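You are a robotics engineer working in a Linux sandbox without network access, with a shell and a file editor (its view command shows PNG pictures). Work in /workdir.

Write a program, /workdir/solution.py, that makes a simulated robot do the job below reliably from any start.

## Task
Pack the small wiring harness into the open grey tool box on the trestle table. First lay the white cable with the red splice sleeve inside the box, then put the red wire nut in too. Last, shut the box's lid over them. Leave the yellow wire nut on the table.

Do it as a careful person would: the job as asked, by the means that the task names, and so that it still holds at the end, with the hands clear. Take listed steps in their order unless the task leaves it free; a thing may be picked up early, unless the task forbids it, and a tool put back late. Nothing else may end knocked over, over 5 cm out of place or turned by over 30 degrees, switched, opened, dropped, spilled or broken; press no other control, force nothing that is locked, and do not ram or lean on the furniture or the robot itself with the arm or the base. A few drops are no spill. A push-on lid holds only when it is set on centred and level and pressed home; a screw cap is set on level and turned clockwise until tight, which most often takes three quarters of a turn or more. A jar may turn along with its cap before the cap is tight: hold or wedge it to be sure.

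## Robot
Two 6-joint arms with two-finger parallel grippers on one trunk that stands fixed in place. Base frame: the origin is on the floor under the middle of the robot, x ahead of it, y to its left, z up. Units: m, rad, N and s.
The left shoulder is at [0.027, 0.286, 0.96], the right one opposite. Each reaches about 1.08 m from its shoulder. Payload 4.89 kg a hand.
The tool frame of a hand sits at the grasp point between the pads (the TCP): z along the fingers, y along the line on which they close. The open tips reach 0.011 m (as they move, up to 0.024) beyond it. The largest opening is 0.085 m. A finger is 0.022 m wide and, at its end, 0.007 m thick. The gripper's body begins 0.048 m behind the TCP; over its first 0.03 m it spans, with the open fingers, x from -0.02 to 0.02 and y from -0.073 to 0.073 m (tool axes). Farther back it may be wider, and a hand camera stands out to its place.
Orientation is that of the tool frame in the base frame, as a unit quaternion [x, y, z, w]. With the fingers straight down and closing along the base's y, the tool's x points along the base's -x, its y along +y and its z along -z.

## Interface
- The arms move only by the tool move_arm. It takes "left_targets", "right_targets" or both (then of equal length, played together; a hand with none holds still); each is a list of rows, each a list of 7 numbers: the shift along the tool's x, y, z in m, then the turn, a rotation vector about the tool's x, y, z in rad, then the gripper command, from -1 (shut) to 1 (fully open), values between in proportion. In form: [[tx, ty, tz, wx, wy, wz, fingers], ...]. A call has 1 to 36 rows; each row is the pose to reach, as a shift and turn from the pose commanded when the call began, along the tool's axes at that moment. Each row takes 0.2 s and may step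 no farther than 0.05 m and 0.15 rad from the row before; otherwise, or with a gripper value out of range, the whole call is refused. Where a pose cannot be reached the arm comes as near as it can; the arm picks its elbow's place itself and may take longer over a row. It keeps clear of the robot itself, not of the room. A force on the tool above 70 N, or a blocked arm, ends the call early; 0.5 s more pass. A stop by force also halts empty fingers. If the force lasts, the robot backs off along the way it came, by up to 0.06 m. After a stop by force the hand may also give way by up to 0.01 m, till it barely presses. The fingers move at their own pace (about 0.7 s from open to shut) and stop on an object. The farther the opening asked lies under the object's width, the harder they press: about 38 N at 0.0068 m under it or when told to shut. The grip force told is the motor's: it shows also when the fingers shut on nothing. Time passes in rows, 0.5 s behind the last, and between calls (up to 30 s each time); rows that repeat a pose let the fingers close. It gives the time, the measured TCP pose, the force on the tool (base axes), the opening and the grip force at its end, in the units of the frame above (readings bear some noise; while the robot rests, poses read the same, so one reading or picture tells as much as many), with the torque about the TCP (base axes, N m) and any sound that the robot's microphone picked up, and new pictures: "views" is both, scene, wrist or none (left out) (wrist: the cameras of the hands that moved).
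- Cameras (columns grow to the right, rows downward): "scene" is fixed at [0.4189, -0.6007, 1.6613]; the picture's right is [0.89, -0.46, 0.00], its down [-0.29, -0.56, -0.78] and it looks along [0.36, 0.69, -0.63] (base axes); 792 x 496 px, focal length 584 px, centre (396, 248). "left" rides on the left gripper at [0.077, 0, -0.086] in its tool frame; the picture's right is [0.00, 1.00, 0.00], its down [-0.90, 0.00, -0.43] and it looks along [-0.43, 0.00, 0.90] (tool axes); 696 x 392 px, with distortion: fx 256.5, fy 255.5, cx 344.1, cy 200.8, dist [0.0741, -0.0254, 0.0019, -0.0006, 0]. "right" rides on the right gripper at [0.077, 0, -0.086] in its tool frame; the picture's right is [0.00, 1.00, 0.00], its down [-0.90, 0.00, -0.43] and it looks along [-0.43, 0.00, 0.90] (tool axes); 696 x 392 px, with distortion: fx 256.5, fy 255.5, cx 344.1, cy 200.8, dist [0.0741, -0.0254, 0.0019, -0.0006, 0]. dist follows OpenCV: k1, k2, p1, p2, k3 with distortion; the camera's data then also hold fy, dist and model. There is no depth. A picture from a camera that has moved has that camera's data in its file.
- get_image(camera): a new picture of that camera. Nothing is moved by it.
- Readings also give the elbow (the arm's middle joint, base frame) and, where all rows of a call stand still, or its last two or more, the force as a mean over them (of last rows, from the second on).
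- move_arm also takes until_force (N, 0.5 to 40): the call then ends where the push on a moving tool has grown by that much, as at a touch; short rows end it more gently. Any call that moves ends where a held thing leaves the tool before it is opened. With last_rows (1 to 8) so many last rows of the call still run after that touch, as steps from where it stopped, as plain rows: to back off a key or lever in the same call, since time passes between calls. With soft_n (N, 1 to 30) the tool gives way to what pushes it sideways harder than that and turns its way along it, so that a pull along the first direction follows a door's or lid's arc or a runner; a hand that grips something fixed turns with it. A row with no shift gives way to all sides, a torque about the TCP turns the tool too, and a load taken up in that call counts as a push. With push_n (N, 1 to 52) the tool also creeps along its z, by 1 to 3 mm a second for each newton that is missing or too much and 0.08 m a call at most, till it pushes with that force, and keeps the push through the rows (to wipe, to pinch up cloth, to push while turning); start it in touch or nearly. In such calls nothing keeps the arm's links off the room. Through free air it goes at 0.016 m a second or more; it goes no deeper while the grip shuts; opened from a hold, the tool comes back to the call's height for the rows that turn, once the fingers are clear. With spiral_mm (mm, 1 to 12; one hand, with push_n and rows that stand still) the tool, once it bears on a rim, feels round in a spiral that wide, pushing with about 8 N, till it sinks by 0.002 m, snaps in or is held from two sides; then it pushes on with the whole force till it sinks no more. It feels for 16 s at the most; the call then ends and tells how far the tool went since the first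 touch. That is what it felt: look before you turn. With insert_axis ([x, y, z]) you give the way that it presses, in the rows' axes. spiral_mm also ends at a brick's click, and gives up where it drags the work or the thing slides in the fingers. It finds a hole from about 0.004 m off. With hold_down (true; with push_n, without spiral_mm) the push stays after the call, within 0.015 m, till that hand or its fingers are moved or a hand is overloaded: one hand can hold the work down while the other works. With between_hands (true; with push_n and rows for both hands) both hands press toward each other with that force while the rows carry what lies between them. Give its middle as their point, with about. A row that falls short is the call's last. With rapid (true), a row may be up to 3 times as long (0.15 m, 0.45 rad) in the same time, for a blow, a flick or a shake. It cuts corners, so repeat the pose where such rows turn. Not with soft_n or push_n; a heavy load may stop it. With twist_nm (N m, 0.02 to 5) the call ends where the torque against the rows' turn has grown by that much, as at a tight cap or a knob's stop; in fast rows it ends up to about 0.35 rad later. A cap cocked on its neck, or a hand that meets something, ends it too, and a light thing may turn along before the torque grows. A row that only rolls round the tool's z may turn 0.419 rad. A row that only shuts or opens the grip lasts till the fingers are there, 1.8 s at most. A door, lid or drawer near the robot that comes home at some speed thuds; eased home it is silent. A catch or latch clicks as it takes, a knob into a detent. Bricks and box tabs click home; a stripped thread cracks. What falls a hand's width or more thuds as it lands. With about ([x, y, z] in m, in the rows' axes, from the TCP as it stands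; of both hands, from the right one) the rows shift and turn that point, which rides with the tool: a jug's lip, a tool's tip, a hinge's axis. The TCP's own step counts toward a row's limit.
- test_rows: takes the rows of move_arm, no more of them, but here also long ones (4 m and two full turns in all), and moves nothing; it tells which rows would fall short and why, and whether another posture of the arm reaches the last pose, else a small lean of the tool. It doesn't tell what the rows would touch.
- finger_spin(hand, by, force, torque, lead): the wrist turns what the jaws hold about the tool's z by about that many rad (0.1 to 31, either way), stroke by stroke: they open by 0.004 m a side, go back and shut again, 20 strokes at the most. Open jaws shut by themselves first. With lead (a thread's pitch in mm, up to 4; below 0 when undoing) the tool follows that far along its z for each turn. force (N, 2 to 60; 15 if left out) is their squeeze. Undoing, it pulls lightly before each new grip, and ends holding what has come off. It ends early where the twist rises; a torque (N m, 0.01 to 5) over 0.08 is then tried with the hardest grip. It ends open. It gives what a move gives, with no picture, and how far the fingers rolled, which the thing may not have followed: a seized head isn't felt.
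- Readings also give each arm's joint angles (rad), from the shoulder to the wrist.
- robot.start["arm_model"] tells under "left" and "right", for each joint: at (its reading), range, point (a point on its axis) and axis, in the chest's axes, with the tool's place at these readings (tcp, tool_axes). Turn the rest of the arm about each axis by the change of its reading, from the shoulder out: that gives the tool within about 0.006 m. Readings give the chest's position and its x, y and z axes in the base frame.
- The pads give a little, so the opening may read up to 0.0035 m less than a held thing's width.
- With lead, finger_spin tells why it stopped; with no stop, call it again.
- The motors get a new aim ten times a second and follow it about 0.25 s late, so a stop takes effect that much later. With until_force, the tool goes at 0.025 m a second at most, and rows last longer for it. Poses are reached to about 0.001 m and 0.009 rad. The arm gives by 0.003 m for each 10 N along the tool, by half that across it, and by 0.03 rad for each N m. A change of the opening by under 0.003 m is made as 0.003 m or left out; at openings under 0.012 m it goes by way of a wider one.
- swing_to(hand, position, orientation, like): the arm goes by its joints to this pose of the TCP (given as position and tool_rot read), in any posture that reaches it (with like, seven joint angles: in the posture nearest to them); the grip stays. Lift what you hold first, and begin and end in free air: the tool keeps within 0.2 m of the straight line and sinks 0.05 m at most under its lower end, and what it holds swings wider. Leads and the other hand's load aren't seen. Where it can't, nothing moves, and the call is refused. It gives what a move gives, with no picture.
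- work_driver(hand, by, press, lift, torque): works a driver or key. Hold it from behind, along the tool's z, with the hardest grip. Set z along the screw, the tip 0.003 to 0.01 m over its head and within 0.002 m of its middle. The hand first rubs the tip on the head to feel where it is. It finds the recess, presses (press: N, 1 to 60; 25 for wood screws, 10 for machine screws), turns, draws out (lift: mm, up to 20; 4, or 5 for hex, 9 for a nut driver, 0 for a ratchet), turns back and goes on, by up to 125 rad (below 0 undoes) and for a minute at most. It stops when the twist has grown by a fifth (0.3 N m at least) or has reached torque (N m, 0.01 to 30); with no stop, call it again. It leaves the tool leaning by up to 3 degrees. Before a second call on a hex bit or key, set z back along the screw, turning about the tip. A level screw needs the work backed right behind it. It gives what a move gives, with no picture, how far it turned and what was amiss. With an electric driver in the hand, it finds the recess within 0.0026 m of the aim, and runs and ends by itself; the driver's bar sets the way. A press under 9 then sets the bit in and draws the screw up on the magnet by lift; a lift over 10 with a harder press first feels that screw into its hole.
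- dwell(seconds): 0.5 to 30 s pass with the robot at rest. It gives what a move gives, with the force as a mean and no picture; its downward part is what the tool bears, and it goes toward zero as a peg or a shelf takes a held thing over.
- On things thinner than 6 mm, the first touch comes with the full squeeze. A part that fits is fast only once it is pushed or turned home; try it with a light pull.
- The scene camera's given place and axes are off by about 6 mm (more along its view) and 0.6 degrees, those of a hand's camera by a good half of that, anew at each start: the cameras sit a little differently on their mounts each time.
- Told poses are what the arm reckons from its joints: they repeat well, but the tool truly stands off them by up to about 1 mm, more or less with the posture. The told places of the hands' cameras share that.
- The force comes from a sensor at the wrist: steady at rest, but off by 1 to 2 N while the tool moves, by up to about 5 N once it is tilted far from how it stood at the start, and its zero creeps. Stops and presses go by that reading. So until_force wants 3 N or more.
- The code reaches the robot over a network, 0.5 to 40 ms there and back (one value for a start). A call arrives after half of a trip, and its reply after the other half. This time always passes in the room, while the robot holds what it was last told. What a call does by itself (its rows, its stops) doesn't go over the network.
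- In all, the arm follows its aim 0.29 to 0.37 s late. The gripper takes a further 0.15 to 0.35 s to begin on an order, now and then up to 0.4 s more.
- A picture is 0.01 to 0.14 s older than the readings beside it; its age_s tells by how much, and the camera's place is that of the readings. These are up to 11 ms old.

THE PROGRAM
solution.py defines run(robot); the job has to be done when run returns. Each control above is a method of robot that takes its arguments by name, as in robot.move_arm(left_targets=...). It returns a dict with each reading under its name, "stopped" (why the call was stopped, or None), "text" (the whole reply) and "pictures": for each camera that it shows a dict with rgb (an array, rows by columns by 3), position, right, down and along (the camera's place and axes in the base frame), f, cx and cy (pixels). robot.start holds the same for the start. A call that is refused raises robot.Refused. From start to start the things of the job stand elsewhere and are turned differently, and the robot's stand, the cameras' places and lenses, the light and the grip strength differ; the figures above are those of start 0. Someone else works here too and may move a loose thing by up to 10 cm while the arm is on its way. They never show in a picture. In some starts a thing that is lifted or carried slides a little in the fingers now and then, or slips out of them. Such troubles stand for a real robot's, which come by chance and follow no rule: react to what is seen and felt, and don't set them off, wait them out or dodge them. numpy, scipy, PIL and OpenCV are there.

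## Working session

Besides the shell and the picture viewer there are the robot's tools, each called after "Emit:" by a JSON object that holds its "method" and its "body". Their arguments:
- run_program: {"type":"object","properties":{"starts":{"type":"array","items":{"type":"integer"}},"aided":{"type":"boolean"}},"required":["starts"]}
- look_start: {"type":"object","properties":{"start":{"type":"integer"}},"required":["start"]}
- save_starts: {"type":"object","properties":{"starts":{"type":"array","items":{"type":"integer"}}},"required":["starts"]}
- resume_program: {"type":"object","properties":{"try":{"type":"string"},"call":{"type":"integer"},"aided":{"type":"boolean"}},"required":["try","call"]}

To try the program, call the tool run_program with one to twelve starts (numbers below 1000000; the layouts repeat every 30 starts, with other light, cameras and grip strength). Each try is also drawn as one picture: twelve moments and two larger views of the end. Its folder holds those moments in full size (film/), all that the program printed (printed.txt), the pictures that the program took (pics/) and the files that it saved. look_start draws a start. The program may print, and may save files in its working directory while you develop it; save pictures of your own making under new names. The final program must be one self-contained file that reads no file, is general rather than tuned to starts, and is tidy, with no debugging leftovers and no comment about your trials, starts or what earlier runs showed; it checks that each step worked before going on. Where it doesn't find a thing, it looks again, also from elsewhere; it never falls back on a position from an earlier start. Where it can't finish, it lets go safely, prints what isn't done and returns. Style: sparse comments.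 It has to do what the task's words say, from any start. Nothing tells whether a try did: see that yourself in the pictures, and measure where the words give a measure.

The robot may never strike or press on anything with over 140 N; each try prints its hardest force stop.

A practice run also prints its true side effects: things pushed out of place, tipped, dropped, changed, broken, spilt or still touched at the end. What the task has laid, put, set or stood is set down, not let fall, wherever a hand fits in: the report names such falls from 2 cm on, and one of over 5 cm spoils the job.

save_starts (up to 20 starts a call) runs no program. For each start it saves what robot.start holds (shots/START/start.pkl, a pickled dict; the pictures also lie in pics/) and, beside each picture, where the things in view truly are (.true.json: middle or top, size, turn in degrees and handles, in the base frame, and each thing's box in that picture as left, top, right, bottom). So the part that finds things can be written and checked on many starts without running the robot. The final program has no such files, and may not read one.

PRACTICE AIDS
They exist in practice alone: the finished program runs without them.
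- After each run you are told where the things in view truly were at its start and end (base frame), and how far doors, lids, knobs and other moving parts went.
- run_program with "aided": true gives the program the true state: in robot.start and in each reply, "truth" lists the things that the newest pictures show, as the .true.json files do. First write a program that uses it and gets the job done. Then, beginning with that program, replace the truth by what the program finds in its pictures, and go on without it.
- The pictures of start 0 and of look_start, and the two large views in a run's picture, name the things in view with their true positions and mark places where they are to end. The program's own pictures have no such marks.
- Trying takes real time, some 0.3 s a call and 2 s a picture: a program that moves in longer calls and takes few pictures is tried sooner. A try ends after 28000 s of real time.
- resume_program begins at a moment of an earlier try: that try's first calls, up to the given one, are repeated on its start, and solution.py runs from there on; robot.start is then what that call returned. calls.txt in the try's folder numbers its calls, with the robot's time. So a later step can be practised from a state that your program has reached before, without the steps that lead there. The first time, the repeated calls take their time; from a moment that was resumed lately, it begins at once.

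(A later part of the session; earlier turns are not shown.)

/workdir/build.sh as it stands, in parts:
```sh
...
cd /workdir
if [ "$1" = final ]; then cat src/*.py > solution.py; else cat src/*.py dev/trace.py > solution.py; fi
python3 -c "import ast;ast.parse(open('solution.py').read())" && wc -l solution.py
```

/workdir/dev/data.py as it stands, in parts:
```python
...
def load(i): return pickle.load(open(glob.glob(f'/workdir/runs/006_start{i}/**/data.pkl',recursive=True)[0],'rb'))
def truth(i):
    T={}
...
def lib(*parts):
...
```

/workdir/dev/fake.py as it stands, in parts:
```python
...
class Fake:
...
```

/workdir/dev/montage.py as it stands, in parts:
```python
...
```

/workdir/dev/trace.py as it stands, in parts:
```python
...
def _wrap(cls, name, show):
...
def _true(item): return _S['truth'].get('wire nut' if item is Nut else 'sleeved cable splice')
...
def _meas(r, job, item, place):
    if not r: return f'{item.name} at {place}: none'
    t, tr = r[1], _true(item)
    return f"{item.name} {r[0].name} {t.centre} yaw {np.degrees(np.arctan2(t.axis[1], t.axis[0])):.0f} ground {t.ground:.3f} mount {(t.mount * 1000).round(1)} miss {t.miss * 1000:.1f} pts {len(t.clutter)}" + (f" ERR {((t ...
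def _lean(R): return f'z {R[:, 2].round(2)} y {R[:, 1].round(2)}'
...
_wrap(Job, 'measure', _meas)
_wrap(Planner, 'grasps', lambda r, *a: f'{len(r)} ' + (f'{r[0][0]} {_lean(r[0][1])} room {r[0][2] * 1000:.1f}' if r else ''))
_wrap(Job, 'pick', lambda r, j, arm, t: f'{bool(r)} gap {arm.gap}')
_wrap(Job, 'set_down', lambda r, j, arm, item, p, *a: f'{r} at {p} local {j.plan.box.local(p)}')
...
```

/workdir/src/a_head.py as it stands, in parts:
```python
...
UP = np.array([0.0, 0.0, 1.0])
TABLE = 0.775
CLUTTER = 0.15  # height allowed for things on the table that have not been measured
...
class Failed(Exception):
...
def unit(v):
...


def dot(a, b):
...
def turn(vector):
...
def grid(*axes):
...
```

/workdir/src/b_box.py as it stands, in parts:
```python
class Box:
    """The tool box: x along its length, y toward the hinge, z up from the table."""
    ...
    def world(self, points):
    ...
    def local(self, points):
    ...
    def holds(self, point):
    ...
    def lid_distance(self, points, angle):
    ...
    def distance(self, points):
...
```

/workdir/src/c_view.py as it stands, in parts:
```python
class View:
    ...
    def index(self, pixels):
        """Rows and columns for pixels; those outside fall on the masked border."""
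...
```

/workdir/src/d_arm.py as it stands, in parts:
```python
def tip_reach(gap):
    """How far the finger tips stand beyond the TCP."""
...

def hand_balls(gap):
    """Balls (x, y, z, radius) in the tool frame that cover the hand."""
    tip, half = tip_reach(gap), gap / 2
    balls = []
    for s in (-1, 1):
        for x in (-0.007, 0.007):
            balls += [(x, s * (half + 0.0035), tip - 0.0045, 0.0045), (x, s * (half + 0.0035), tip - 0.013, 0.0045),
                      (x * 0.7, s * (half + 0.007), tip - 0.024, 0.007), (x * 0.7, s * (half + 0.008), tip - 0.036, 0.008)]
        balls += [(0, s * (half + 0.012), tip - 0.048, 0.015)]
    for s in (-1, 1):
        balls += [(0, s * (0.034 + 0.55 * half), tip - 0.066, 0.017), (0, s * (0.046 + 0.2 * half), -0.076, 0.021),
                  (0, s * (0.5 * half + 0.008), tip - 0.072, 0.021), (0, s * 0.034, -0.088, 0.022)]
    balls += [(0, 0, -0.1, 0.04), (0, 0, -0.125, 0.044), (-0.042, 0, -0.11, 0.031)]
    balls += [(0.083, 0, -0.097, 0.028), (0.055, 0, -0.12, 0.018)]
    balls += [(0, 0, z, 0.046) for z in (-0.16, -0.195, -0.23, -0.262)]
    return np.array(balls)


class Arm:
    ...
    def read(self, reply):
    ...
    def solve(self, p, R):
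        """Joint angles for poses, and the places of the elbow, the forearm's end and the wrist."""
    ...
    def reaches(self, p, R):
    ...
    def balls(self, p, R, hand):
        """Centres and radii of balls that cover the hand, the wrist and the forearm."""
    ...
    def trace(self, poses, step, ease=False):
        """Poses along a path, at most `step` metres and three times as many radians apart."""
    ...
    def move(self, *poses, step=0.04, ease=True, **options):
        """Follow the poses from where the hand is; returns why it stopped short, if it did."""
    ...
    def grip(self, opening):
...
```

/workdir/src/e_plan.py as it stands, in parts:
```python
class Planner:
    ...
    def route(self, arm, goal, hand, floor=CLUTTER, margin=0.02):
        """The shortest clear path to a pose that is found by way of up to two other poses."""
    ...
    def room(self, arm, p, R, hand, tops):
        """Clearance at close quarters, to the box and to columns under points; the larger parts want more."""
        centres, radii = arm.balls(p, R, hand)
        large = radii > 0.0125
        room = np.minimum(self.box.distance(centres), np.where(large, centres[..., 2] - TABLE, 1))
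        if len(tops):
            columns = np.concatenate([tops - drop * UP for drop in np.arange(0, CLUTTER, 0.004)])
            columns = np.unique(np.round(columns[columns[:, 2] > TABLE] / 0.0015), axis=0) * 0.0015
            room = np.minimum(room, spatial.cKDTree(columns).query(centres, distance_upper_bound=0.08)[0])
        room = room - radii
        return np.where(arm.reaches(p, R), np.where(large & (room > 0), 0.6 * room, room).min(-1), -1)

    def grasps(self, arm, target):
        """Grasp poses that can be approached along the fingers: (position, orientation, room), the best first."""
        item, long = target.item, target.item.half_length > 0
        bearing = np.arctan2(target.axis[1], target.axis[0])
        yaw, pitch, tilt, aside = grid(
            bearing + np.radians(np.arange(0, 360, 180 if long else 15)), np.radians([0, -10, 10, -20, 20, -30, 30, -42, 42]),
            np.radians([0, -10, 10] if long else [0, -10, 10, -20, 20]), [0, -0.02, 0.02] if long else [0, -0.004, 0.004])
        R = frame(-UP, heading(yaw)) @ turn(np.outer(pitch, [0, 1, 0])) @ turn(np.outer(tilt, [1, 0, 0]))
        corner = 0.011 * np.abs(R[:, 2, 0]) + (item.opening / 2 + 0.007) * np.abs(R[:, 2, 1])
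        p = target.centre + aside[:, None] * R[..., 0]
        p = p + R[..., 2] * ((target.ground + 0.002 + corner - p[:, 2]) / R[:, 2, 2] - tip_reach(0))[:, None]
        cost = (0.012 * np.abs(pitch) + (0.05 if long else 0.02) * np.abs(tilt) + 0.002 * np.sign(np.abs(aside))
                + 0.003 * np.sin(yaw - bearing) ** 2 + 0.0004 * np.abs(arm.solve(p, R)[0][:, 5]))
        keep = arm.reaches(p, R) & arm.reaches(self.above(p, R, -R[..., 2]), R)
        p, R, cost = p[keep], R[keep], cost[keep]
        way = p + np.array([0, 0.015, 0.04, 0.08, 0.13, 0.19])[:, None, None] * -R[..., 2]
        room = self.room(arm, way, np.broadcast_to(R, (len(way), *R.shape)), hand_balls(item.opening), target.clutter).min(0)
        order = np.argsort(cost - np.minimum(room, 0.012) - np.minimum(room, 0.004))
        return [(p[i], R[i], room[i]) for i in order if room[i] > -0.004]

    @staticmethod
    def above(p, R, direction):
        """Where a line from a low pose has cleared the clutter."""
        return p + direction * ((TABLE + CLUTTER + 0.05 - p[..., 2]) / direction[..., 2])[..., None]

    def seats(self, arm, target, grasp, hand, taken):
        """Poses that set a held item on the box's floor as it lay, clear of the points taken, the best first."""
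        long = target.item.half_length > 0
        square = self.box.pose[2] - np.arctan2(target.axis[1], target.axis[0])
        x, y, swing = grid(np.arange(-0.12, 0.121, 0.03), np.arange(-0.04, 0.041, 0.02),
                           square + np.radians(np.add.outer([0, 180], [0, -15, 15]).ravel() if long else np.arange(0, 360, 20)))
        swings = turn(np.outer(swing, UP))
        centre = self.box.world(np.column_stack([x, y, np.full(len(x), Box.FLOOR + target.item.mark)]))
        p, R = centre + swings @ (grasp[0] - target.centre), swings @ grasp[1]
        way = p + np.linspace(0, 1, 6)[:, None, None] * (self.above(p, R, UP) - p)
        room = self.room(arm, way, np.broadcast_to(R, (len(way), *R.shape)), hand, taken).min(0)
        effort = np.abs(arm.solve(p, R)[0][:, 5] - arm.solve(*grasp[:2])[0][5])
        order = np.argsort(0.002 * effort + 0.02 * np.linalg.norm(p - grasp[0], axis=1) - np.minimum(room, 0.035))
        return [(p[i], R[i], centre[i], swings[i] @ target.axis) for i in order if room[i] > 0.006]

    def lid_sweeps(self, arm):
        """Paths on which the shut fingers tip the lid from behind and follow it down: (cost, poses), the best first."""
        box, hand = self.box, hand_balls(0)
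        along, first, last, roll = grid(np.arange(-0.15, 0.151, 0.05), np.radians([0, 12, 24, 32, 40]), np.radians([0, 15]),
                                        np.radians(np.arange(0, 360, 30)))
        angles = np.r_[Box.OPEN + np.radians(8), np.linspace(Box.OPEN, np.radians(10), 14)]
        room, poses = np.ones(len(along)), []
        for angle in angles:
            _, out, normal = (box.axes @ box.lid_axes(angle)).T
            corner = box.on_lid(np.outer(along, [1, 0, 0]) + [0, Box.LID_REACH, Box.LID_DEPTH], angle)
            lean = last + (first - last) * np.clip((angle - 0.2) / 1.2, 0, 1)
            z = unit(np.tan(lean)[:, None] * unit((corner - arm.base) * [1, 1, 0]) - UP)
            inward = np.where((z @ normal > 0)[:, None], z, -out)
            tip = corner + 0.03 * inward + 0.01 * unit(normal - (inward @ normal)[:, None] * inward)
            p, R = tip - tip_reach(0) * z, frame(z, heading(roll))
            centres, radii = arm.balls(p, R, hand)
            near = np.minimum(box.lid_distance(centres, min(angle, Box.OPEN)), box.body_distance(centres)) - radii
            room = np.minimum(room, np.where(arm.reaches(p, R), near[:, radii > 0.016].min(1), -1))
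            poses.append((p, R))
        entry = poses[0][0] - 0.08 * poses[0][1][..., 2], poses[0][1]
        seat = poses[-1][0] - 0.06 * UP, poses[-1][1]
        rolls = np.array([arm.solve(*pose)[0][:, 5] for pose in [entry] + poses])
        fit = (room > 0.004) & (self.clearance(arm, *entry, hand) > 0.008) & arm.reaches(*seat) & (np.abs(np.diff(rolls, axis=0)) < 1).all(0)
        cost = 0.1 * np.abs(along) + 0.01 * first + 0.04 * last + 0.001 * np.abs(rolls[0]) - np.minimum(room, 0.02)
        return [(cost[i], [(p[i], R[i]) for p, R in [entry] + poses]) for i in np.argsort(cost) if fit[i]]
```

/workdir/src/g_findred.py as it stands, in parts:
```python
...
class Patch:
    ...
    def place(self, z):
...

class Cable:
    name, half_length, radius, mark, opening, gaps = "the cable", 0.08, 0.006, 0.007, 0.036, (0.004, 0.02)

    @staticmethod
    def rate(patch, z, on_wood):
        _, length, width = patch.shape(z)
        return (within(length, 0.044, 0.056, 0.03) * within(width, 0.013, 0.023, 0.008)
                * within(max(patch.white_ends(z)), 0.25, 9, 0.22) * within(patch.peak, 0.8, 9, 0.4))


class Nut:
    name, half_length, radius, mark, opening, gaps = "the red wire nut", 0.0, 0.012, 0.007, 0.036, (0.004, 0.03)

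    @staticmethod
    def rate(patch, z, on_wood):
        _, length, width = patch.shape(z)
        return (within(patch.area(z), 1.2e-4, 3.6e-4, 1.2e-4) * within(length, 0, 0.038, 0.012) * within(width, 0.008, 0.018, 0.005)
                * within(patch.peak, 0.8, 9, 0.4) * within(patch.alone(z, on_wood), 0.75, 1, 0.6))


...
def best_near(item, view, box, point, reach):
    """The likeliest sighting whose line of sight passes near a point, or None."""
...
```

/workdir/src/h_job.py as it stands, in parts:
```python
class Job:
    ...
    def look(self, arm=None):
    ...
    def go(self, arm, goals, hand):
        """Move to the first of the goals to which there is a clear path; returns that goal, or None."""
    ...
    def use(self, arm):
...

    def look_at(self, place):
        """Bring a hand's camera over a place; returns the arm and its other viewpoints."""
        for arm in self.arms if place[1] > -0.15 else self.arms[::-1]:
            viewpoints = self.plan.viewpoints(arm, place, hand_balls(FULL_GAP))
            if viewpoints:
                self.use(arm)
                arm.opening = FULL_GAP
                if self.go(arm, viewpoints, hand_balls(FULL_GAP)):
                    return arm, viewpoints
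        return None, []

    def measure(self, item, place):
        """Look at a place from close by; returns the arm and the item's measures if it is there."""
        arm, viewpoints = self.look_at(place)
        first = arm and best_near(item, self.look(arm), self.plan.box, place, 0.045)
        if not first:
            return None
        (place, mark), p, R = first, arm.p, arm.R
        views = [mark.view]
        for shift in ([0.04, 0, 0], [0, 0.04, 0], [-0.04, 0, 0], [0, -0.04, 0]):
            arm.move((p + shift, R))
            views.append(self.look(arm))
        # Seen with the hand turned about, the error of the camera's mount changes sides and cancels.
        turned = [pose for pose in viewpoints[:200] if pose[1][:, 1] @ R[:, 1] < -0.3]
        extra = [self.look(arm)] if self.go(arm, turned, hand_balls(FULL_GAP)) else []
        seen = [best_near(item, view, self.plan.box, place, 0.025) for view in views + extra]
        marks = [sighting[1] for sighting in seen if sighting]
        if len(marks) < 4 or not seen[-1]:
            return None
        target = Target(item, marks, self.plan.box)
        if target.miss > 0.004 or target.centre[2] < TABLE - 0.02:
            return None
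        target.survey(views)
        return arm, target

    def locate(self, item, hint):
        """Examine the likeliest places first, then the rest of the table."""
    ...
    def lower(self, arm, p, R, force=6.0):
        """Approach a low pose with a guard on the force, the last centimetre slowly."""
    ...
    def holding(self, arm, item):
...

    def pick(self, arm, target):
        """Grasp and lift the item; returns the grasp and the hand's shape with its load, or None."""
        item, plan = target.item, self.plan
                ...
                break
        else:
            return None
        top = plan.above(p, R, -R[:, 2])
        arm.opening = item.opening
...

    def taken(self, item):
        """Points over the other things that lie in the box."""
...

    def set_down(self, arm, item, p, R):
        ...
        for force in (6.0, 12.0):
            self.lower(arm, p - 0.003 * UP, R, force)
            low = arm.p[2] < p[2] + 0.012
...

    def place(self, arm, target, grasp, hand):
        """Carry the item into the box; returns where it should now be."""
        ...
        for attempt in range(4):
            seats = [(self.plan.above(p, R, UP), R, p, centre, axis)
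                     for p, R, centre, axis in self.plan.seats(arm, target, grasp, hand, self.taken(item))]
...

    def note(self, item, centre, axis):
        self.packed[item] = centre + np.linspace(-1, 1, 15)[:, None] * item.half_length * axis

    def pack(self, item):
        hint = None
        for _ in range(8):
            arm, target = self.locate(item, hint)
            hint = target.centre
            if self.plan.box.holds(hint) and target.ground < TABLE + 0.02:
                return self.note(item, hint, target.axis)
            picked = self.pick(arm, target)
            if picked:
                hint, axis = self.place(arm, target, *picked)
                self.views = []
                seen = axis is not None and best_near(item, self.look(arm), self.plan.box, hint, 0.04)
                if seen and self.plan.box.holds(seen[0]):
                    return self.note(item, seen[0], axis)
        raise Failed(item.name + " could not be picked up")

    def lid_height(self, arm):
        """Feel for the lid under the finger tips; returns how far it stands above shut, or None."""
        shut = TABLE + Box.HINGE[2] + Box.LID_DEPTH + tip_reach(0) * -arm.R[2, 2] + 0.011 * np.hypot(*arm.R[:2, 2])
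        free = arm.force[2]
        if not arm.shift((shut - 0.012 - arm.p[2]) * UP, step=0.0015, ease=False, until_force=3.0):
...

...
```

```bash
cd /workdir && cat > dev/t_env.py <<'E'
from data import *
from fake import Fake
g=lib(); np.set_printoptions(precision=3,suppress=True,linewidth=200)
a=g['Arm'](Fake(0),'left',[]); print(a.base,a.upper,a.fore,a.offset,a.link,a.length)
r=np.arange(0.3,1.3,0.005)
for z in (0.8,0.9,0.95,0.975,1.0,1.1,1.15,1.2):
    out=[]
    for lean in (0,10,15,20,30,40,50):
        p=np.column_stack([a.base[0]+r,0*r+a.base[1],0*r+z]); R=np.broadcast_to(g['frame']([np.tan(np.radians(lean)),0,-1],[-1,0,0]),(len(r),3,3))
        ok=a.reaches(p,R); out.append(r[ok].max())
    print(z,np.array(out))
for i in range(30):
    T=truth(i); b=T['tool box']; c=T.get('sleeved cable splice',{}).get('centre'); n=T.get('wire nut',{}).get('centre')
    D=lambda q,s: None if q is None else round(float(np.hypot(q[0]-a.base[0],q[1]-s*a.base[1])),2)
    print(i,b['centre'][:2],b['yaw'],'L box',D(b['centre'],1),'cab',D(c,1),'nut',D(n,1),'| R box',D(b['centre'],-1),'cab',D(c,-1),'nut',D(n,-1))
E
python3 dev/t_env.py
```

```text
[0.06 0.42 0.96] 0.42497798777913126 0.3919994529476892 0.13404097999999998 0.10004444000000001 0.24206306
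0.8 [0.915 0.955 0.975 0.995 1.025 1.05  1.065]
0.9 [0.895 0.94  0.965 0.985 1.02  1.05  1.07 ]
0.95 [0.885 0.93  0.955 0.975 1.01  1.045 1.065]
0.975 [0.875 0.925 0.945 0.97  1.005 1.04  1.065]
1.0 [0.87  0.915 0.94  0.96  1.    1.035 1.06 ]
1.1 [0.825 0.875 0.9   0.925 0.97  1.01  1.04 ]
1.15 [0.795 0.85  0.875 0.9   0.945 0.99  1.025]
1.2 [0.76  0.815 0.845 0.87  0.92  0.965 1.005]
0 [0.889, -0.047] 4.0 L box 0.95 cab 0.45 nut 0.63 | R box 0.91 cab 0.63 nut 0.92
1 [0.69, -0.1] -90.0 L box 0.82 cab 0.61 nut 0.93 | R box 0.71 cab 1.01 nut 1.18
2 [0.733, -0.158] 84.0 L box 0.89 cab 0.66 nut 0.99 | R box 0.72 cab 0.97 nut 1.26
3 [0.74, -0.2] -90.0 L box 0.92 cab 0.72 nut 0.84 | R box 0.71 cab 0.97 nut 1.05
4 [0.74, -0.1] -90.0 L box 0.86 cab 0.75 nut 0.84 | R box 0.75 cab 1.01 nut 1.04
5 [0.701, -0.197] -86.0 L box 0.89 cab 0.66 nut 0.82 | R box 0.68 cab 0.95 nut 0.96
6 [0.69, -0.15] -90.0 L box 0.85 cab 0.69 nut 0.95 | R box 0.69 cab 1.01 nut 1.17
7 [0.69, -0.15] -90.0 L box 0.85 cab 0.63 nut 0.94 | R box 0.69 cab 0.98 nut 1.13
8 [0.736, -0.089] 99.0 L box 0.85 cab 0.61 nut 0.84 | R box 0.75 cab 0.98 nut 1.07
9 [0.708, -0.14] 91.0 L box 0.86 cab 0.7 nut 0.81 | R box 0.71 cab 0.91 nut 0.99
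10 [0.69, -0.1] -90.0 L box 0.82 cab 0.62 nut 0.8 | R box 0.71 cab 1.06 nut 0.97
11 [0.69, -0.15] -90.0 L box 0.85 cab 0.68 nut 0.93 | R box 0.69 cab 0.86 nut 1.03
12 [0.69, -0.15] -90.0 L box 0.85 cab 0.7 nut 0.94 | R box 0.69 cab 0.99 nut 1.09
13 [0.706, -0.188] 86.0 L box 0.89 cab 0.69 nut 0.89 | R box 0.69 cab 0.97 nut 0.96
14 [0.717, -0.06] 82.0 L box 0.81 cab 0.72 nut 0.84 | R box 0.75 cab 1.08 nut 1.07
15 [0.74, -0.2] -90.0 L box 0.92 cab 0.7 nut 0.99 | R box 0.71 cab 1.01 nut 1.09
16 [0.69, -0.1] -90.0 L box 0.82 cab 0.65 nut 0.92 | R box 0.71 cab 0.89 nut 1.09
17 [0.677, -0.261] 89.0 L box 0.92 cab 0.66 nut 0.96 | R box 0.64 cab 0.79 nut 1.06
18 [0.74, -0.2] -90.0 L box 0.92 cab 0.7 nut 0.85 | R box 0.71 cab 0.97 nut 1.04
19 [0.686, -0.113] 86.0 L box 0.82 cab 0.58 nut 0.79 | R box 0.7 cab 0.93 nut 0.99
20 [0.892, 0.022] -170.0 L box 0.92 cab 0.57 nut 0.48 | R box 0.94 cab 0.54 nut 0.87
21 [0.861, -0.032] 5.0 L box 0.92 cab 0.62 nut 0.52 | R box 0.89 cab 0.53 nut 0.72
22 [0.69, -0.15] -90.0 L box 0.85 cab 0.59 nut 0.94 | R box 0.69 cab 0.94 nut 1.08
23 [0.74, -0.15] -90.0 L box 0.89 cab 0.64 nut 0.98 | R box 0.73 cab 1.01 nut 1.22
24 [0.667, -0.342] -96.0 L box 0.97 cab 0.76 nut 0.94 | R box 0.61 cab 0.79 nut 1.09
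25 [0.747, -0.077] 92.0 L box 0.85 cab 0.7 nut 0.98 | R box 0.77 cab 1.1 nut 1.24
26 [0.718, -0.24] -83.0 L box 0.93 cab 0.7 nut 1.0 | R box 0.68 cab 0.93 nut 1.07
27 [0.692, -0.284] 88.0 L box 0.95 cab 0.69 nut 0.91 | R box 0.65 cab 0.85 nut 1.21
28 [0.674, -0.117] 89.0 L box 0.82 cab 0.67 nut 0.93 | R box 0.68 cab 0.98 nut 1.04
29 [0.691, -0.065] -92.0 L box 0.8 cab 0.66 nut 0.93 | R box 0.72 cab 1.09 nut 1.09
```

```bash
cd /workdir && python3 - <<'E'
s=open('src/e_plan.py').read()
a=s.index('    @staticmethod\n    def above'); 
s=s[:a]+'''    @staticmethod
    def above(p, R):
        """Where the hand, drawn back along its fingers from a low pose, has cleared the clutter."""
        return p + R[..., 2] * ((TABLE + CLUTTER + 0.05 - p[..., 2]) / R[..., 2, 2])[..., None]

    def seats(self, arm, target, grasp, hand, taken):
        """Poses that set a held item level on the box's floor, clear of the points taken, the best first."""
        long = target.item.half_length > 0
        square = self.box.pose[2] - np.arctan2(target.axis[1], target.axis[0])
        x, y, swing, lean = grid(
            np.arange(-0.15, 0.151, 0.03), np.arange(-0.05, 0.051, 0.025),
            square + np.radians(np.add.outer([0, 180], [0, -15, 15]).ravel() if long else np.arange(0, 360, 30)),
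            np.radians([0, 8, 16, 24]))
        centre = self.box.world(np.column_stack([x, y, np.full(len(x), Box.FLOOR + target.item.mark)]))
        axis = turn(np.outer(swing, UP)) @ target.axis
        pivot = unit(np.cross(centre - arm.base, UP))
        if long:
            pivot = axis * np.sign(dot(axis, pivot))[:, None]
        turns = turn(lean[:, None] * pivot) @ turn(np.outer(swing, UP))
        p, R = centre + turns @ (grasp[0] - target.centre), turns @ grasp[1]
        p[:, 2] = np.maximum(p[:, 2], TABLE + Box.FLOOR + 0.002 + lowest_tip(R, target.item.opening))
        keep = np.flatnonzero(arm.reaches(p, R) & arm.reaches(self.above(p, R), R))
        room = np.full(len(p), -1.0)
        room[keep] = self.room(arm, p[keep], R[keep], hand, taken)
        effort = np.abs(arm.solve(p, R)[0][:, 5] - arm.solve(*grasp)[0][5])
        order = np.argsort(0.002 * effort + 0.03 * lean + 0.02 * np.linalg.norm(p - grasp[0], axis=1) - np.minimum(room, 0.03))
        return [(p[i], R[i], centre[i], axis[i]) for i in order if room[i] > 0.006]

'''+s[s.index('    def lid_sweeps'):]
s=s.replace('''        """Clearance at close quarters, to the box and to columns under points; the larger parts want more."""
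        centres, radii = arm.balls(p, R, hand)
''','''        """Clearance on the way down to low poses, to the box and to columns under points; large parts want more."""
        way = p + np.array([0, 0.1, 0.25, 0.45, 0.7, 1])[:, None, None] * (self.above(p, R) - p)
        centres, radii = arm.balls(way, np.broadcast_to(R, (len(way), *R.shape)), hand)
''')
s=s.replace('''        return np.where(arm.reaches(p, R), np.where(large & (room > 0), 0.6 * room, room).min(-1), -1)''','''        return np.where(large & (room > 0), 0.6 * room, room).min((0, 2))''')
s=s.replace('''        corner = 0.011 * np.abs(R[:, 2, 0]) + (item.opening / 2 + 0.007) * np.abs(R[:, 2, 1])
''','')
s=s.replace('''((target.ground + 0.002 + corner - p[:, 2]) / R[:, 2, 2] - tip_reach(0))[:, None]''','''((target.ground + 0.002 + lowest_tip(R, item.opening) - p[:, 2]) / R[:, 2, 2])[:, None]''')
s=s.replace("arm.reaches(self.above(p, R, -R[..., 2]), R)","arm.reaches(self.above(p, R), R)")
s=s.replace('''        way = p + np.array([0, 0.015, 0.04, 0.08, 0.13, 0.19])[:, None, None] * -R[..., 2]
        room = self.room(arm, way, np.broadcast_to(R, (len(way), *R.shape)), hand_balls(item.opening), target.clutter).min(0)
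''','''        room = self.room(arm, p, R, hand_balls(item.opening), target.clutter)
''')
s=s.replace('''        angles = np.r_[Box.OPEN + np.radians(8), np.linspace(Box.OPEN, np.radians(10), 14)]
        room, poses = np.ones(len(along)), []
        for angle in angles:''','''        room, poses = np.ones(len(along)), []
        for angle, behind in [(Box.OPEN, 0.025)] + [(angle, 0) for angle in np.linspace(Box.OPEN, np.radians(10), 14)]:''')
s=s.replace("[0, Box.LID_REACH, Box.LID_DEPTH], angle)","[0, Box.LID_REACH, Box.LID_DEPTH + behind], angle)")
s=s.replace("box.lid_distance(centres, min(angle, Box.OPEN))","box.lid_distance(centres, angle)")
s=s.replace("np.radians([0, 12, 24, 32, 40])","np.radians([0, 8, 16, 22, 28, 34, 40])").replace("corner + 0.03 * inward","corner + 0.027 * inward")
s=s.replace("np.radians(np.arange(0, 360, 30)))\n        room, poses","np.radians(np.arange(0, 360, 15)))\n        room, poses")
open('src/e_plan.py','w').write(s)
s=open('src/d_arm.py').read()
s=s.replace('''def hand_balls(gap):''','''def lowest_tip(R, gap):
    """How far the lowest corner of the finger tips lies under the TCP."""
    return np.abs(R[..., 2, :]) @ [0.011, gap / 2 + 0.007, tip_reach(0)]


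def hand_balls(gap):''')
open('src/d_arm.py','w').write(s)
s=open('src/h_job.py').read()
s=s.replace("plan.above(p, R, -R[:, 2])","plan.above(p, R)").replace("self.plan.above(p, R, UP)","self.plan.above(p, R)")
s=s.replace("tip_reach(0) * -arm.R[2, 2] + 0.011 * np.hypot(*arm.R[:2, 2])\n        free = arm.force[2]","lowest_tip(arm.R, 0)")
open('src/h_job.py','w').write(s)
E
cat > dev/t_plan2.py <<'E'
from data import *
import time
from fake import Fake
g=lib(); np.set_printoptions(precision=2,suppress=True,linewidth=200)
def alltruth(i):
    T={}
    for c in ('scene','left','right'):
        for t in json.load(open(f'shots/{i}/pics/000_{c}.true.json'))['things']: T.setdefault(t['name'],t)
    return T
for i in range(30):
    T=alltruth(i); b=T['tool box']; P=g['Planner'](); P.box=g['Box'](*b['centre'][:2],np.radians(b['yaw']))
    R=Fake(i); arms=[g['Arm'](R,n,[]) for n in ('left','right')]; arm=arms[0]; s=f'{i:2d} '; taken=np.zeros((0,3))
    for name,item in (('sleeved cable splice',g['Cable']),('wire nut',g['Nut'])):
        t=g['Target'].__new__(g['Target']); t.item=item; t.centre=np.r_[T[name]['centre'][:2],0.782]; t.ground=0.775; t.axis=g['heading'](np.radians(T[name]['yaw'])); t.clutter=np.zeros((0,3))
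        G=P.grasps(arm,t)
        for k,(p,Rr,room) in enumerate(G[:40]):
            line=t.centre+np.linspace(-1,1,15)[:,None]*item.half_length*t.axis
            hand=np.vstack([g['hand_balls'](0.036),np.column_stack([(line-p)@Rr,np.full(15,0.012)])])
            S=P.seats(arm,t,(p,Rr),hand,taken)
            if S: break
        arm.p,arm.R=P.above(p,Rr),Rr; t0=time.time()
        path=P.route(arm,(P.above(*S[0][:2]),S[0][1]),hand)
        s+=f'| {name[:3]} k{k} lean {np.degrees(np.arccos(-Rr[2,2])):.0f} seats {len(S)} {P.box.local(S[0][2])[:2]} lean {np.degrees(np.arccos(-S[0][1][2,2])):.0f} route {path and len(path)} {time.time()-t0:.1f}s '
        taken=S[0][2]+np.linspace(-1,1,15)[:,None]*item.half_length*S[0][3]+[0,0,0.015]
    for a in arms:
        W=P.lid_sweeps(a); s+=f'| {a.name[0]} {len(W)} '+(f'{W[0][0]:.3f} x{P.box.local(W[0][1][-1][0])[0]:.2f} {np.degrees(np.arccos(-W[0][1][0][1][2,2])):.0f}' if W else '')
    print(s)
E
python3 dev/t_plan2.py
```

```text
Traceback (most recent call last):
  File "/workdir/dev/t_plan2.py", line 22, in <module>
    path=P.route(arm,(P.above(*S[0][:2]),S[0][1]),hand)
                               ~^^^
IndexError: list index out of range
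```

```bash
cd /workdir && python3 - <<'E'
s=open('src/e_plan.py').read()
s=s.replace('''    def lid_sweeps(self, arm):''','''    def handling(self, arm, target, taken):
        """The best grasp that also has a seat in the box: (room, grasp, the loaded hand's balls), or None."""
        line = target.item.line(target.centre, target.axis)
        for p, R, room in self.grasps(arm, target)[:30]:
            load = np.column_stack([(line - p) @ R, np.full(len(line), 0.012)])
            hand = np.vstack([hand_balls(target.item.opening), load])
            if self.seats(arm, target, (p, R), hand, taken):
                return room, (p, R), hand
        return None

    def lid_sweeps(self, arm):''')
open('src/e_plan.py','w').write(s)
s=open('src/g_findred.py').read()
s=s.replace('''class Cable:
    name, half_length, radius, mark, opening, gaps = "the cable", 0.08, 0.006, 0.007, 0.036, (0.004, 0.02)
''','''class Item:
    """A thing to pack. Its red mark shows `mark` above what it lies on; `gaps` are the openings that hold it."""

    mark, opening = 0.007, 0.036

    @classmethod
    def line(cls, centre, axis):
        return centre + np.arange(-cls.half_length, cls.half_length + 0.001, 0.01)[:, None] * axis


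class Cable(Item):
    name, half_length, radius, gaps = "the cable", 0.08, 0.006, (0.004, 0.02)
''').replace('''class Nut:
    name, half_length, radius, mark, opening, gaps = "the red wire nut", 0.0, 0.012, 0.007, 0.036, (0.004, 0.03)
''','''class Nut(Item):
    name, half_length, radius, gaps = "the red wire nut", 0.0, 0.012, (0.004, 0.03)
''')
open('src/g_findred.py','w').write(s)
s=open('src/h_job.py').read()
a=s.index('    def pick('); b=s.index('    def taken(')
s=s[:a]+'''    def pick(self, target):
        """Grasp and lift the item; returns the arm, the grasp and the loaded hand's shape, or None."""
        item, plan = target.item, self.plan
        plans = []
        for arm in self.nearest_arms(target.centre):
            handling = plan.handling(arm, target, self.taken(item))
            plans += [(*handling, arm)] if handling else []
            if handling and handling[0] > 0.002:
                break
        if not plans:
            return None
        _, (p, R), hand, arm = max(plans, key=lambda option: option[0])
        top = plan.above(p, R)
        self.use(arm)
        arm.opening = item.opening
        if not self.go(arm, [(top, R)], hand_balls(arm.gap)):
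            return None
        if not arm.move((p - 0.055 * R[:, 2], R), step=0.02, ease=False, until_force=6.0):
            if best_near(item, self.look(arm), plan.box, target.centre, 0.01) and not self.lower(arm, p, R):
                arm.grip(0)
                if self.holding(arm, item):
                    self.held = arm, (p, R), hand
                    arm.move((top, R), step=0.02)
                    return arm, (p, R), hand
                arm.grip(item.opening)
        arm.move((top, R), step=0.02)
        return None

'''+s[b:]
s=s.replace('''    def look_at(self, place):''','''    def nearest_arms(self, place):
        return self.arms if place[1] > -0.1 else self.arms[::-1]

    def look_at(self, place):''').replace("for arm in self.arms if place[1] > -0.15 else self.arms[::-1]:","for arm in self.nearest_arms(place):")
s=s.replace("returns the arm and the item's measures if it is there","returns the item's measures if it is there").replace("        return arm, target\n","        return target\n")
s=s.replace('''    def note(self, item, centre, axis):
        self.packed[item] = centre + np.linspace(-1, 1, 15)[:, None] * item.half_length * axis

''','')
a=s.index('    def pack('); b=s.index('    def lid_height(')
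s=s[:a]+'''    def pack(self, item):
        hint = None
        for _ in range(8):
            target = self.locate(item, hint)
            hint = target.centre
            if self.plan.box.holds(hint) and target.ground < TABLE + 0.02:
                self.packed[item] = item.line(hint, target.axis)
                return
            picked = self.pick(target)
            if picked:
                hint, axis = self.place(target, *picked)
                self.views = []
                seen = axis is not None and best_near(item, self.look(picked[0]), self.plan.box, hint, 0.04)
                if seen and self.plan.box.holds(seen[0]):
                    self.packed[item] = item.line(seen[0], axis)
                    return
        raise Failed(item.name + " could not be picked up")

'''+s[b:]
s=s.replace("def place(self, arm, target, grasp, hand):","def place(self, target, arm, grasp, hand):")
s=s.replace("self.lower(arm, p - 0.003 * UP, R, force)","self.lower(arm, p + 0.002 * R[:, 2], R, force)")
open('src/h_job.py','w').write(s)
s=open('dev/trace.py').read()
s=s.replace("t, tr = r[1], _true(item)","t, tr = r, _true(item)").replace("{r[0].name} {t.centre}","{t.centre}")
s=s.replace("_wrap(Job, 'pick', lambda r, j, arm, t: f'{bool(r)} gap {arm.gap}')","_wrap(Job, 'pick', lambda r, j, t: r and f'{r[0].name} gap {r[0].gap}')")
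s=s.replace("_wrap(Planner, 'grasps', lambda r, *a: f'{len(r)} ' + (f'{r[0][0]} {_lean(r[0][1])} room {r[0][2] * 1000:.1f}' if r else ''))","_wrap(Planner, 'handling', lambda r, pl, arm, *a: arm.name + (f' {r[1][0]} {_lean(r[1][1])} room {r[0] * 1000:.1f}' if r else ' none'))")
open('dev/trace.py','w').write(s)
s=open('dev/t_plan2.py').read()
a=s.index("        G=P.grasps"); b=s.index("        arm.p,arm.R=")
s=s[:a]+'''        t0=time.time()
        for arm in arms:
            H=P.handling(arm,t,taken)
            if H: break
        if not H: s+='| NONE '; continue
        k=arm.name[0]; p,Rr=H[1]; hand=H[2]; S=P.seats(arm,t,(p,Rr),hand,taken)
'''+s[b:].replace("; t0=time.time()\n        path","\n        path")
open('dev/t_plan2.py','w').write(s)
E
python3 dev/t_plan2.py
```

```text
 0 | sle kr lean 0 seats 42 [-0.06  0.  ] lean 0 route 2 2.5s | wir kr lean 30 seats 7 [ 0.12 -0.  ] lean 30 route 2 6.9s | l 229 0.002 x-0.10 0| r 66 0.004 x-0.10 22
 1 | sle kl lean 0 seats 140 [-0.06  0.  ] lean 0 route 2 0.4s | wir kl lean 10 seats 89 [ 0.06 -0.  ] lean 10 route 2 1.0s | l 6 0.014 x-0.15 28| r 40 -0.002 x0.00 22
 2 | NONE | wir kl lean 20 seats 3 [-0.03  0.  ] lean 20 route 2 0.9s | l 579 -0.006 x0.00 16| r 2078 -0.019 x0.00 0
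 3 | sle kl lean 0 seats 66 [-0.09  0.  ] lean 0 route 2 0.3s | wir kl lean 0 seats 65 [0.   0.03] lean 8 route 2 0.7s | l 0 | r 14 0.008 x-0.05 28
 4 | sle kl lean 0 seats 129 [-0.03  0.  ] lean 0 route 2 0.4s | wir kl lean 0 seats 47 [0.09 0.03] lean 8 route 2 0.9s | l 0 | r 4 0.008 x0.05 28
 5 | sle kl lean 0 seats 99 [-0.03  0.  ] lean 0 route 2 0.3s | wir kl lean 0 seats 45 [0.03 0.03] lean 8 route 2 0.8s | l 0 | r 18 0.004 x-0.05 22
 6 | sle kl lean 0 seats 129 [-0.03  0.  ] lean 0 route 2 0.4s | wir kl lean 10 seats 54 [ 0.09 -0.  ] lean 10 route 2 0.9s | l 0 | r 50 -0.003 x0.00 22
 7 | sle kl lean 0 seats 129 [-0.03  0.  ] lean 0 route 2 0.4s | wir kl lean 10 seats 66 [ 0.09 -0.  ] lean 10 route 2 1.1s | l 0 | r 50 -0.003 x0.00 22
 8 | sle kl lean 10 seats 1 [0.09 0.  ] lean 10 route 2 1.9s | wir kl lean 10 seats 3 [-0.03  0.  ] lean 10 route 2 6.0s | l 1008 -0.013 x0.05 0| r 1953 -0.019 x0.00 0
 9 | sle kl lean 10 seats 5 [0.06 0.03] lean 10 route 2 4.5s | wir kl lean 10 seats 1 [-0.03  0.  ] lean 10 route 2 5.2s | l 964 -0.009 x0.10 0| r 2066 -0.020 x0.00 0
10 | sle kl lean 0 seats 140 [-0.03  0.  ] lean 0 route 2 0.5s | wir kl lean 10 seats 55 [ 0.09 -0.  ] lean 10 route 2 1.2s | l 6 0.014 x-0.15 28| r 40 -0.002 x0.00 22
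11 | sle kl lean 0 seats 129 [-0.03  0.  ] lean 0 route 2 0.4s | wir kl lean 10 seats 62 [0.09 0.03] lean 10 route 2 1.1s | l 0 | r 50 -0.003 x0.00 22
12 | sle kl lean 0 seats 129 [-0.03  0.  ] lean 0 route 2 0.4s | wir kl lean 10 seats 66 [ 0.09 -0.  ] lean 10 route 2 1.1s | l 0 | r 50 -0.003 x0.00 22
13 | NONE | wir kl lean 10 seats 2 [ 0.06 -0.  ] lean 10 route 2 1.8s | l 724 -0.006 x0.00 8| r 2082 -0.019 x0.00 0
14 | NONE | NONE | l 1338 -0.014 x0.05 0| r 1816 -0.019 x0.00 0
15 | sle kl lean 0 seats 66 [-0.09  0.  ] lean 0 route 2 0.3s | wir kl lean 20 seats 34 [ 0.03 -0.  ] lean 20 route 2 0.6s | l 0 | r 14 0.008 x-0.05 28
16 | sle kl lean 0 seats 140 [-0.03  0.  ] lean 0 route 2 0.4s | wir kl lean 10 seats 55 [ 0.09 -0.  ] lean 10 route 2 1.2s | l 6 0.014 x-0.15 28| r 40 -0.002 x0.00 22
17 | NONE | wir kl lean 20 seats 4 [0.06 0.03] lean 20 route 2 1.8s | l 390 -0.004 x0.05 0| r 2058 -0.020 x0.00 0
18 | sle kl lean 0 seats 66 [-0.09  0.  ] lean 0 route 2 0.3s | wir kl lean 0 seats 65 [ 0.03 -0.  ] lean 8 route 2 0.7s | l 0 | r 14 0.008 x-0.05 28
19 | NONE | wir kl lean 10 seats 4 [0.03 0.  ] lean 10 route 2 7.7s | l 1301 -0.014 x0.05 0| r 2042 -0.019 x0.00 0
20 | sle kl lean 0 seats 59 [ 0.06 -0.  ] lean 0 route 2 0.3s | wir kl lean 0 seats 36 [-0.    0.03] lean 8 route 2 0.9s | l 2 0.016 x0.15 34| r 309 -0.003 x0.15 0
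21 | sle kr lean 0 seats 57 [-0.03  0.  ] lean 0 route 2 2.7s | wir kr lean 0 seats 47 [0.03 0.03] lean 8 route 2 8.0s | l 452 -0.003 x-0.15 0| r 76 0.003 x-0.10 22
22 | sle kl lean 0 seats 129 [-0.03  0.  ] lean 0 route 2 0.4s | wir kl lean 10 seats 56 [ 0.09 -0.  ] lean 10 route 2 1.1s | l 0 | r 50 -0.003 x0.00 22
23 | sle kl lean 0 seats 106 [-0.03  0.  ] lean 0 route 2 0.4s | wir kl lean 20 seats 31 [ 0.09 -0.  ] lean 20 route 2 0.7s | l 0 | r 12 0.003 x0.00 28
24 | sle kl lean 0 seats 21 [-0.09  0.02] lean 8 route 2 0.2s | wir kl lean 10 seats 8 [-0.    0.03] lean 18 route 2 0.5s | l 0 | r 150 -0.006 x0.00 16
25 | NONE | wir kl lean 20 seats 9 [0.06 0.03] lean 20 route 2 1.0s | l 995 -0.009 x0.10 0| r 1774 -0.020 x0.00 0
26 | sle kl lean 0 seats 54 [-0.09 -0.  ] lean 0 route 2 0.3s | wir kl lean 20 seats 24 [0.03 0.  ] lean 20 route 2 0.7s | l 2 0.021 x-0.15 40| r 16 -0.002 x0.00 22
27 | NONE | NONE | l 276 0.001 x0.10 0| r 2069 -0.020 x0.00 0
28 | sle kl lean 20 seats 1 [0.09 0.  ] lean 20 route 2 4.1s | wir kl lean 10 seats 1 [0. 0.] lean 10 route 2 2.5s | l 1363 -0.019 x0.00 0| r 2046 -0.020 x0.00 0
29 | sle kl lean 0 seats 140 [-0.03 -0.  ] lean 0 route 2 0.5s | wir kl lean 10 seats 58 [0.09 0.  ] lean 10 route 2 1.2s | l 6 0.013 x-0.15 28| r 38 0.001 x0.05 22
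```

```bash
cd /workdir && cat > dev/t_seat.py <<'E'
from data import *
from fake import Fake
g=lib(); np.set_printoptions(precision=3,suppress=True,linewidth=200)
UP=g['UP']; turn=g['turn']
for i in (0,2,8,13,14,17,19,25,27,28,21,24):
    b=truth(i)['tool box']; P=g['Planner'](); B=P.box=g['Box'](*b['centre'][:2],np.radians(b['yaw'])); arm=g['Arm'](Fake(i),'left',[])
    s=f'{i:2d} '
    for L in (0.08,0):
      for pitches in ([0],[-10,10],[-20,20],[-30,30],[-40,40]):
        x,y,sw,pitch,lean=g['grid'](np.arange(-0.15,0.151,0.025),np.arange(-0.03,0.031,0.01),np.radians(np.add.outer([0,180],[0,-15,15,-30,30]).ravel()),np.radians(pitches),np.radians([-16,-8,0,8,16]))
        ax=g['heading'](B.pose[2]+sw); R=turn(lean[:,None]*ax)@g['frame'](-UP,ax)@turn(np.outer(pitch,[0,1,0]))
        c=B.world(np.column_stack([x,y,0*x+0.013])); p=c-0.018*R[...,2]
        k=np.flatnonzero(arm.reaches(p,R)&arm.reaches(P.above(p,R),R)); p,R=p[k],R[k]
        if not len(k): s+='| - '; continue
        way=p+np.array([0,.1,.25,.45,.7,1])[:,None,None]*(P.above(p,R)-p)
        C,r=arm.balls(way,np.broadcast_to(R,(6,*R.shape)),g['hand_balls'](0.03)); room=(B.distance(C)-r).min((0,2))
        for e in (-1,1): room=np.minimum(room,(B.distance(way+0.018*R[...,2]+e*L*ax[k])-0.008).min(0))
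        j=room.argmax(); q=k[j]; s+=f'| {room[j]*1000:.0f} ({x[q]*100:.0f},{y[q]*100:.0f},{np.degrees(sw[q]):.0f},{np.degrees(lean[q]):.0f}) '
      s+='\n   '
    print(s.rstrip())
E
python3 dev/t_seat.py
```

```text
 0 | -17 (-15,-2,150,-16) | -17 (-12,3,210,16) | -15 (-12,-1,165,16) | -16 (-10,-1,165,8) | -19 (-15,1,150,-16) 
   | -17 (-15,-2,150,-16) | -17 (-12,3,210,16) | -15 (-12,-1,165,16) | -16 (-10,-1,165,8) | -19 (-15,1,150,-16)
 2 | 7 (10,0,210,-8) | 13 (-0,0,30,16) | 13 (2,3,180,-16) | 16 (2,2,150,0) | 7 (-5,1,150,8) 
   | 10 (10,0,210,-8) | 13 (7,2,195,-16) | 13 (2,3,180,-16) | 16 (2,2,150,0) | 7 (-5,1,150,8)
 8 | 22 (5,3,15,16) | 24 (-0,2,150,-8) | 18 (-8,1,150,0) | 16 (-10,3,150,0) | 8 (-8,3,165,-8) 
   | 22 (-3,3,30,16) | 24 (-0,2,150,-8) | 22 (5,3,150,-8) | 16 (-10,3,150,0) | 11 (-15,3,-15,8)
13 | 17 (7,3,210,-16) | 18 (2,2,15,16) | 16 (-0,3,180,-16) | 16 (2,2,150,0) | 8 (-5,3,150,0) 
   | 17 (7,3,210,-16) | 18 (2,2,15,16) | 16 (-0,3,180,-16) | 16 (2,2,150,0) | 8 (-5,3,150,0)
14 | 17 (7,3,195,-16) | 18 (5,3,180,-16) | 17 (5,3,150,-8) | 16 (-0,2,150,0) | 8 (-5,3,150,0) 
   | 19 (10,3,180,-16) | 18 (5,3,180,-16) | 22 (5,3,150,-8) | 16 (-0,2,150,0) | 8 (-5,3,150,0)
17 | 13 (7,1,210,-8) | 18 (5,2,195,-16) | 18 (-0,1,150,0) | 16 (2,2,150,0) | 10 (-8,3,165,-8) 
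   | 16 (10,1,195,-8) | 18 (5,2,195,-16) | 18 (-0,1,150,0) | 16 (2,2,150,0) | 11 (-10,3,165,-8)
19 | 22 (7,3,195,-16) | 21 (7,2,30,8) | 17 (-0,3,150,-8) | 16 (2,2,150,0) | 8 (-10,3,150,0) 
   | 22 (7,3,195,-16) | 21 (7,2,30,8) | 22 (5,3,150,-8) | 16 (2,2,150,0) | 8 (-10,3,150,0)
25 | 22 (7,3,195,-16) | 20 (2,2,150,-8) | 17 (2,3,150,-8) | 16 (-8,2,150,0) | 8 (-10,3,150,0) 
   | 22 (7,3,195,-16) | 20 (2,2,150,-8) | 22 (-0,3,150,-8) | 16 (-8,2,150,0) | 8 (-10,3,150,0)
27 | -1 (15,-2,0,0) | 11 (5,1,210,-16) | 17 (5,1,150,0) | 16 (2,2,150,0) | 9 (-5,3,-15,8) 
   | 1 (12,-2,150,0) | 12 (7,3,195,-16) | 17 (5,1,150,0) | 16 (2,2,150,0) | 9 (-5,3,-15,8)
28 | 22 (7,3,165,-16) | 24 (7,2,30,8) | 17 (-5,3,0,16) | 16 (2,2,150,0) | 8 (-10,3,150,0) 
   | 22 (7,3,150,-16) | 24 (7,2,30,8) | 22 (5,3,150,-8) | 16 (2,2,150,0) | 8 (-12,3,150,0)
21 | -16 (-15,-1,165,-16) | -16 (-15,0,195,-16) | -15 (-12,-1,210,-8) | -15 (-8,0,30,8) | -19 (-15,-3,150,-16) 
   | -16 (-15,-1,165,-16) | -16 (-15,0,195,-16) | -15 (-12,-1,210,-8) | -15 (-8,0,30,8) | -19 (-15,-3,150,-16)
24 | 23 (-8,2,-30,8) | 28 (-3,0,150,-8) | 27 (-0,2,30,0) | 25 (2,0,-15,8) | 17 (2,-3,-30,8) 
   | 23 (-8,2,-30,8) | 28 (-3,0,150,-8) | 28 (-3,2,30,0) | 25 (2,0,-15,8) | 20 (2,-3,-30,8)
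```

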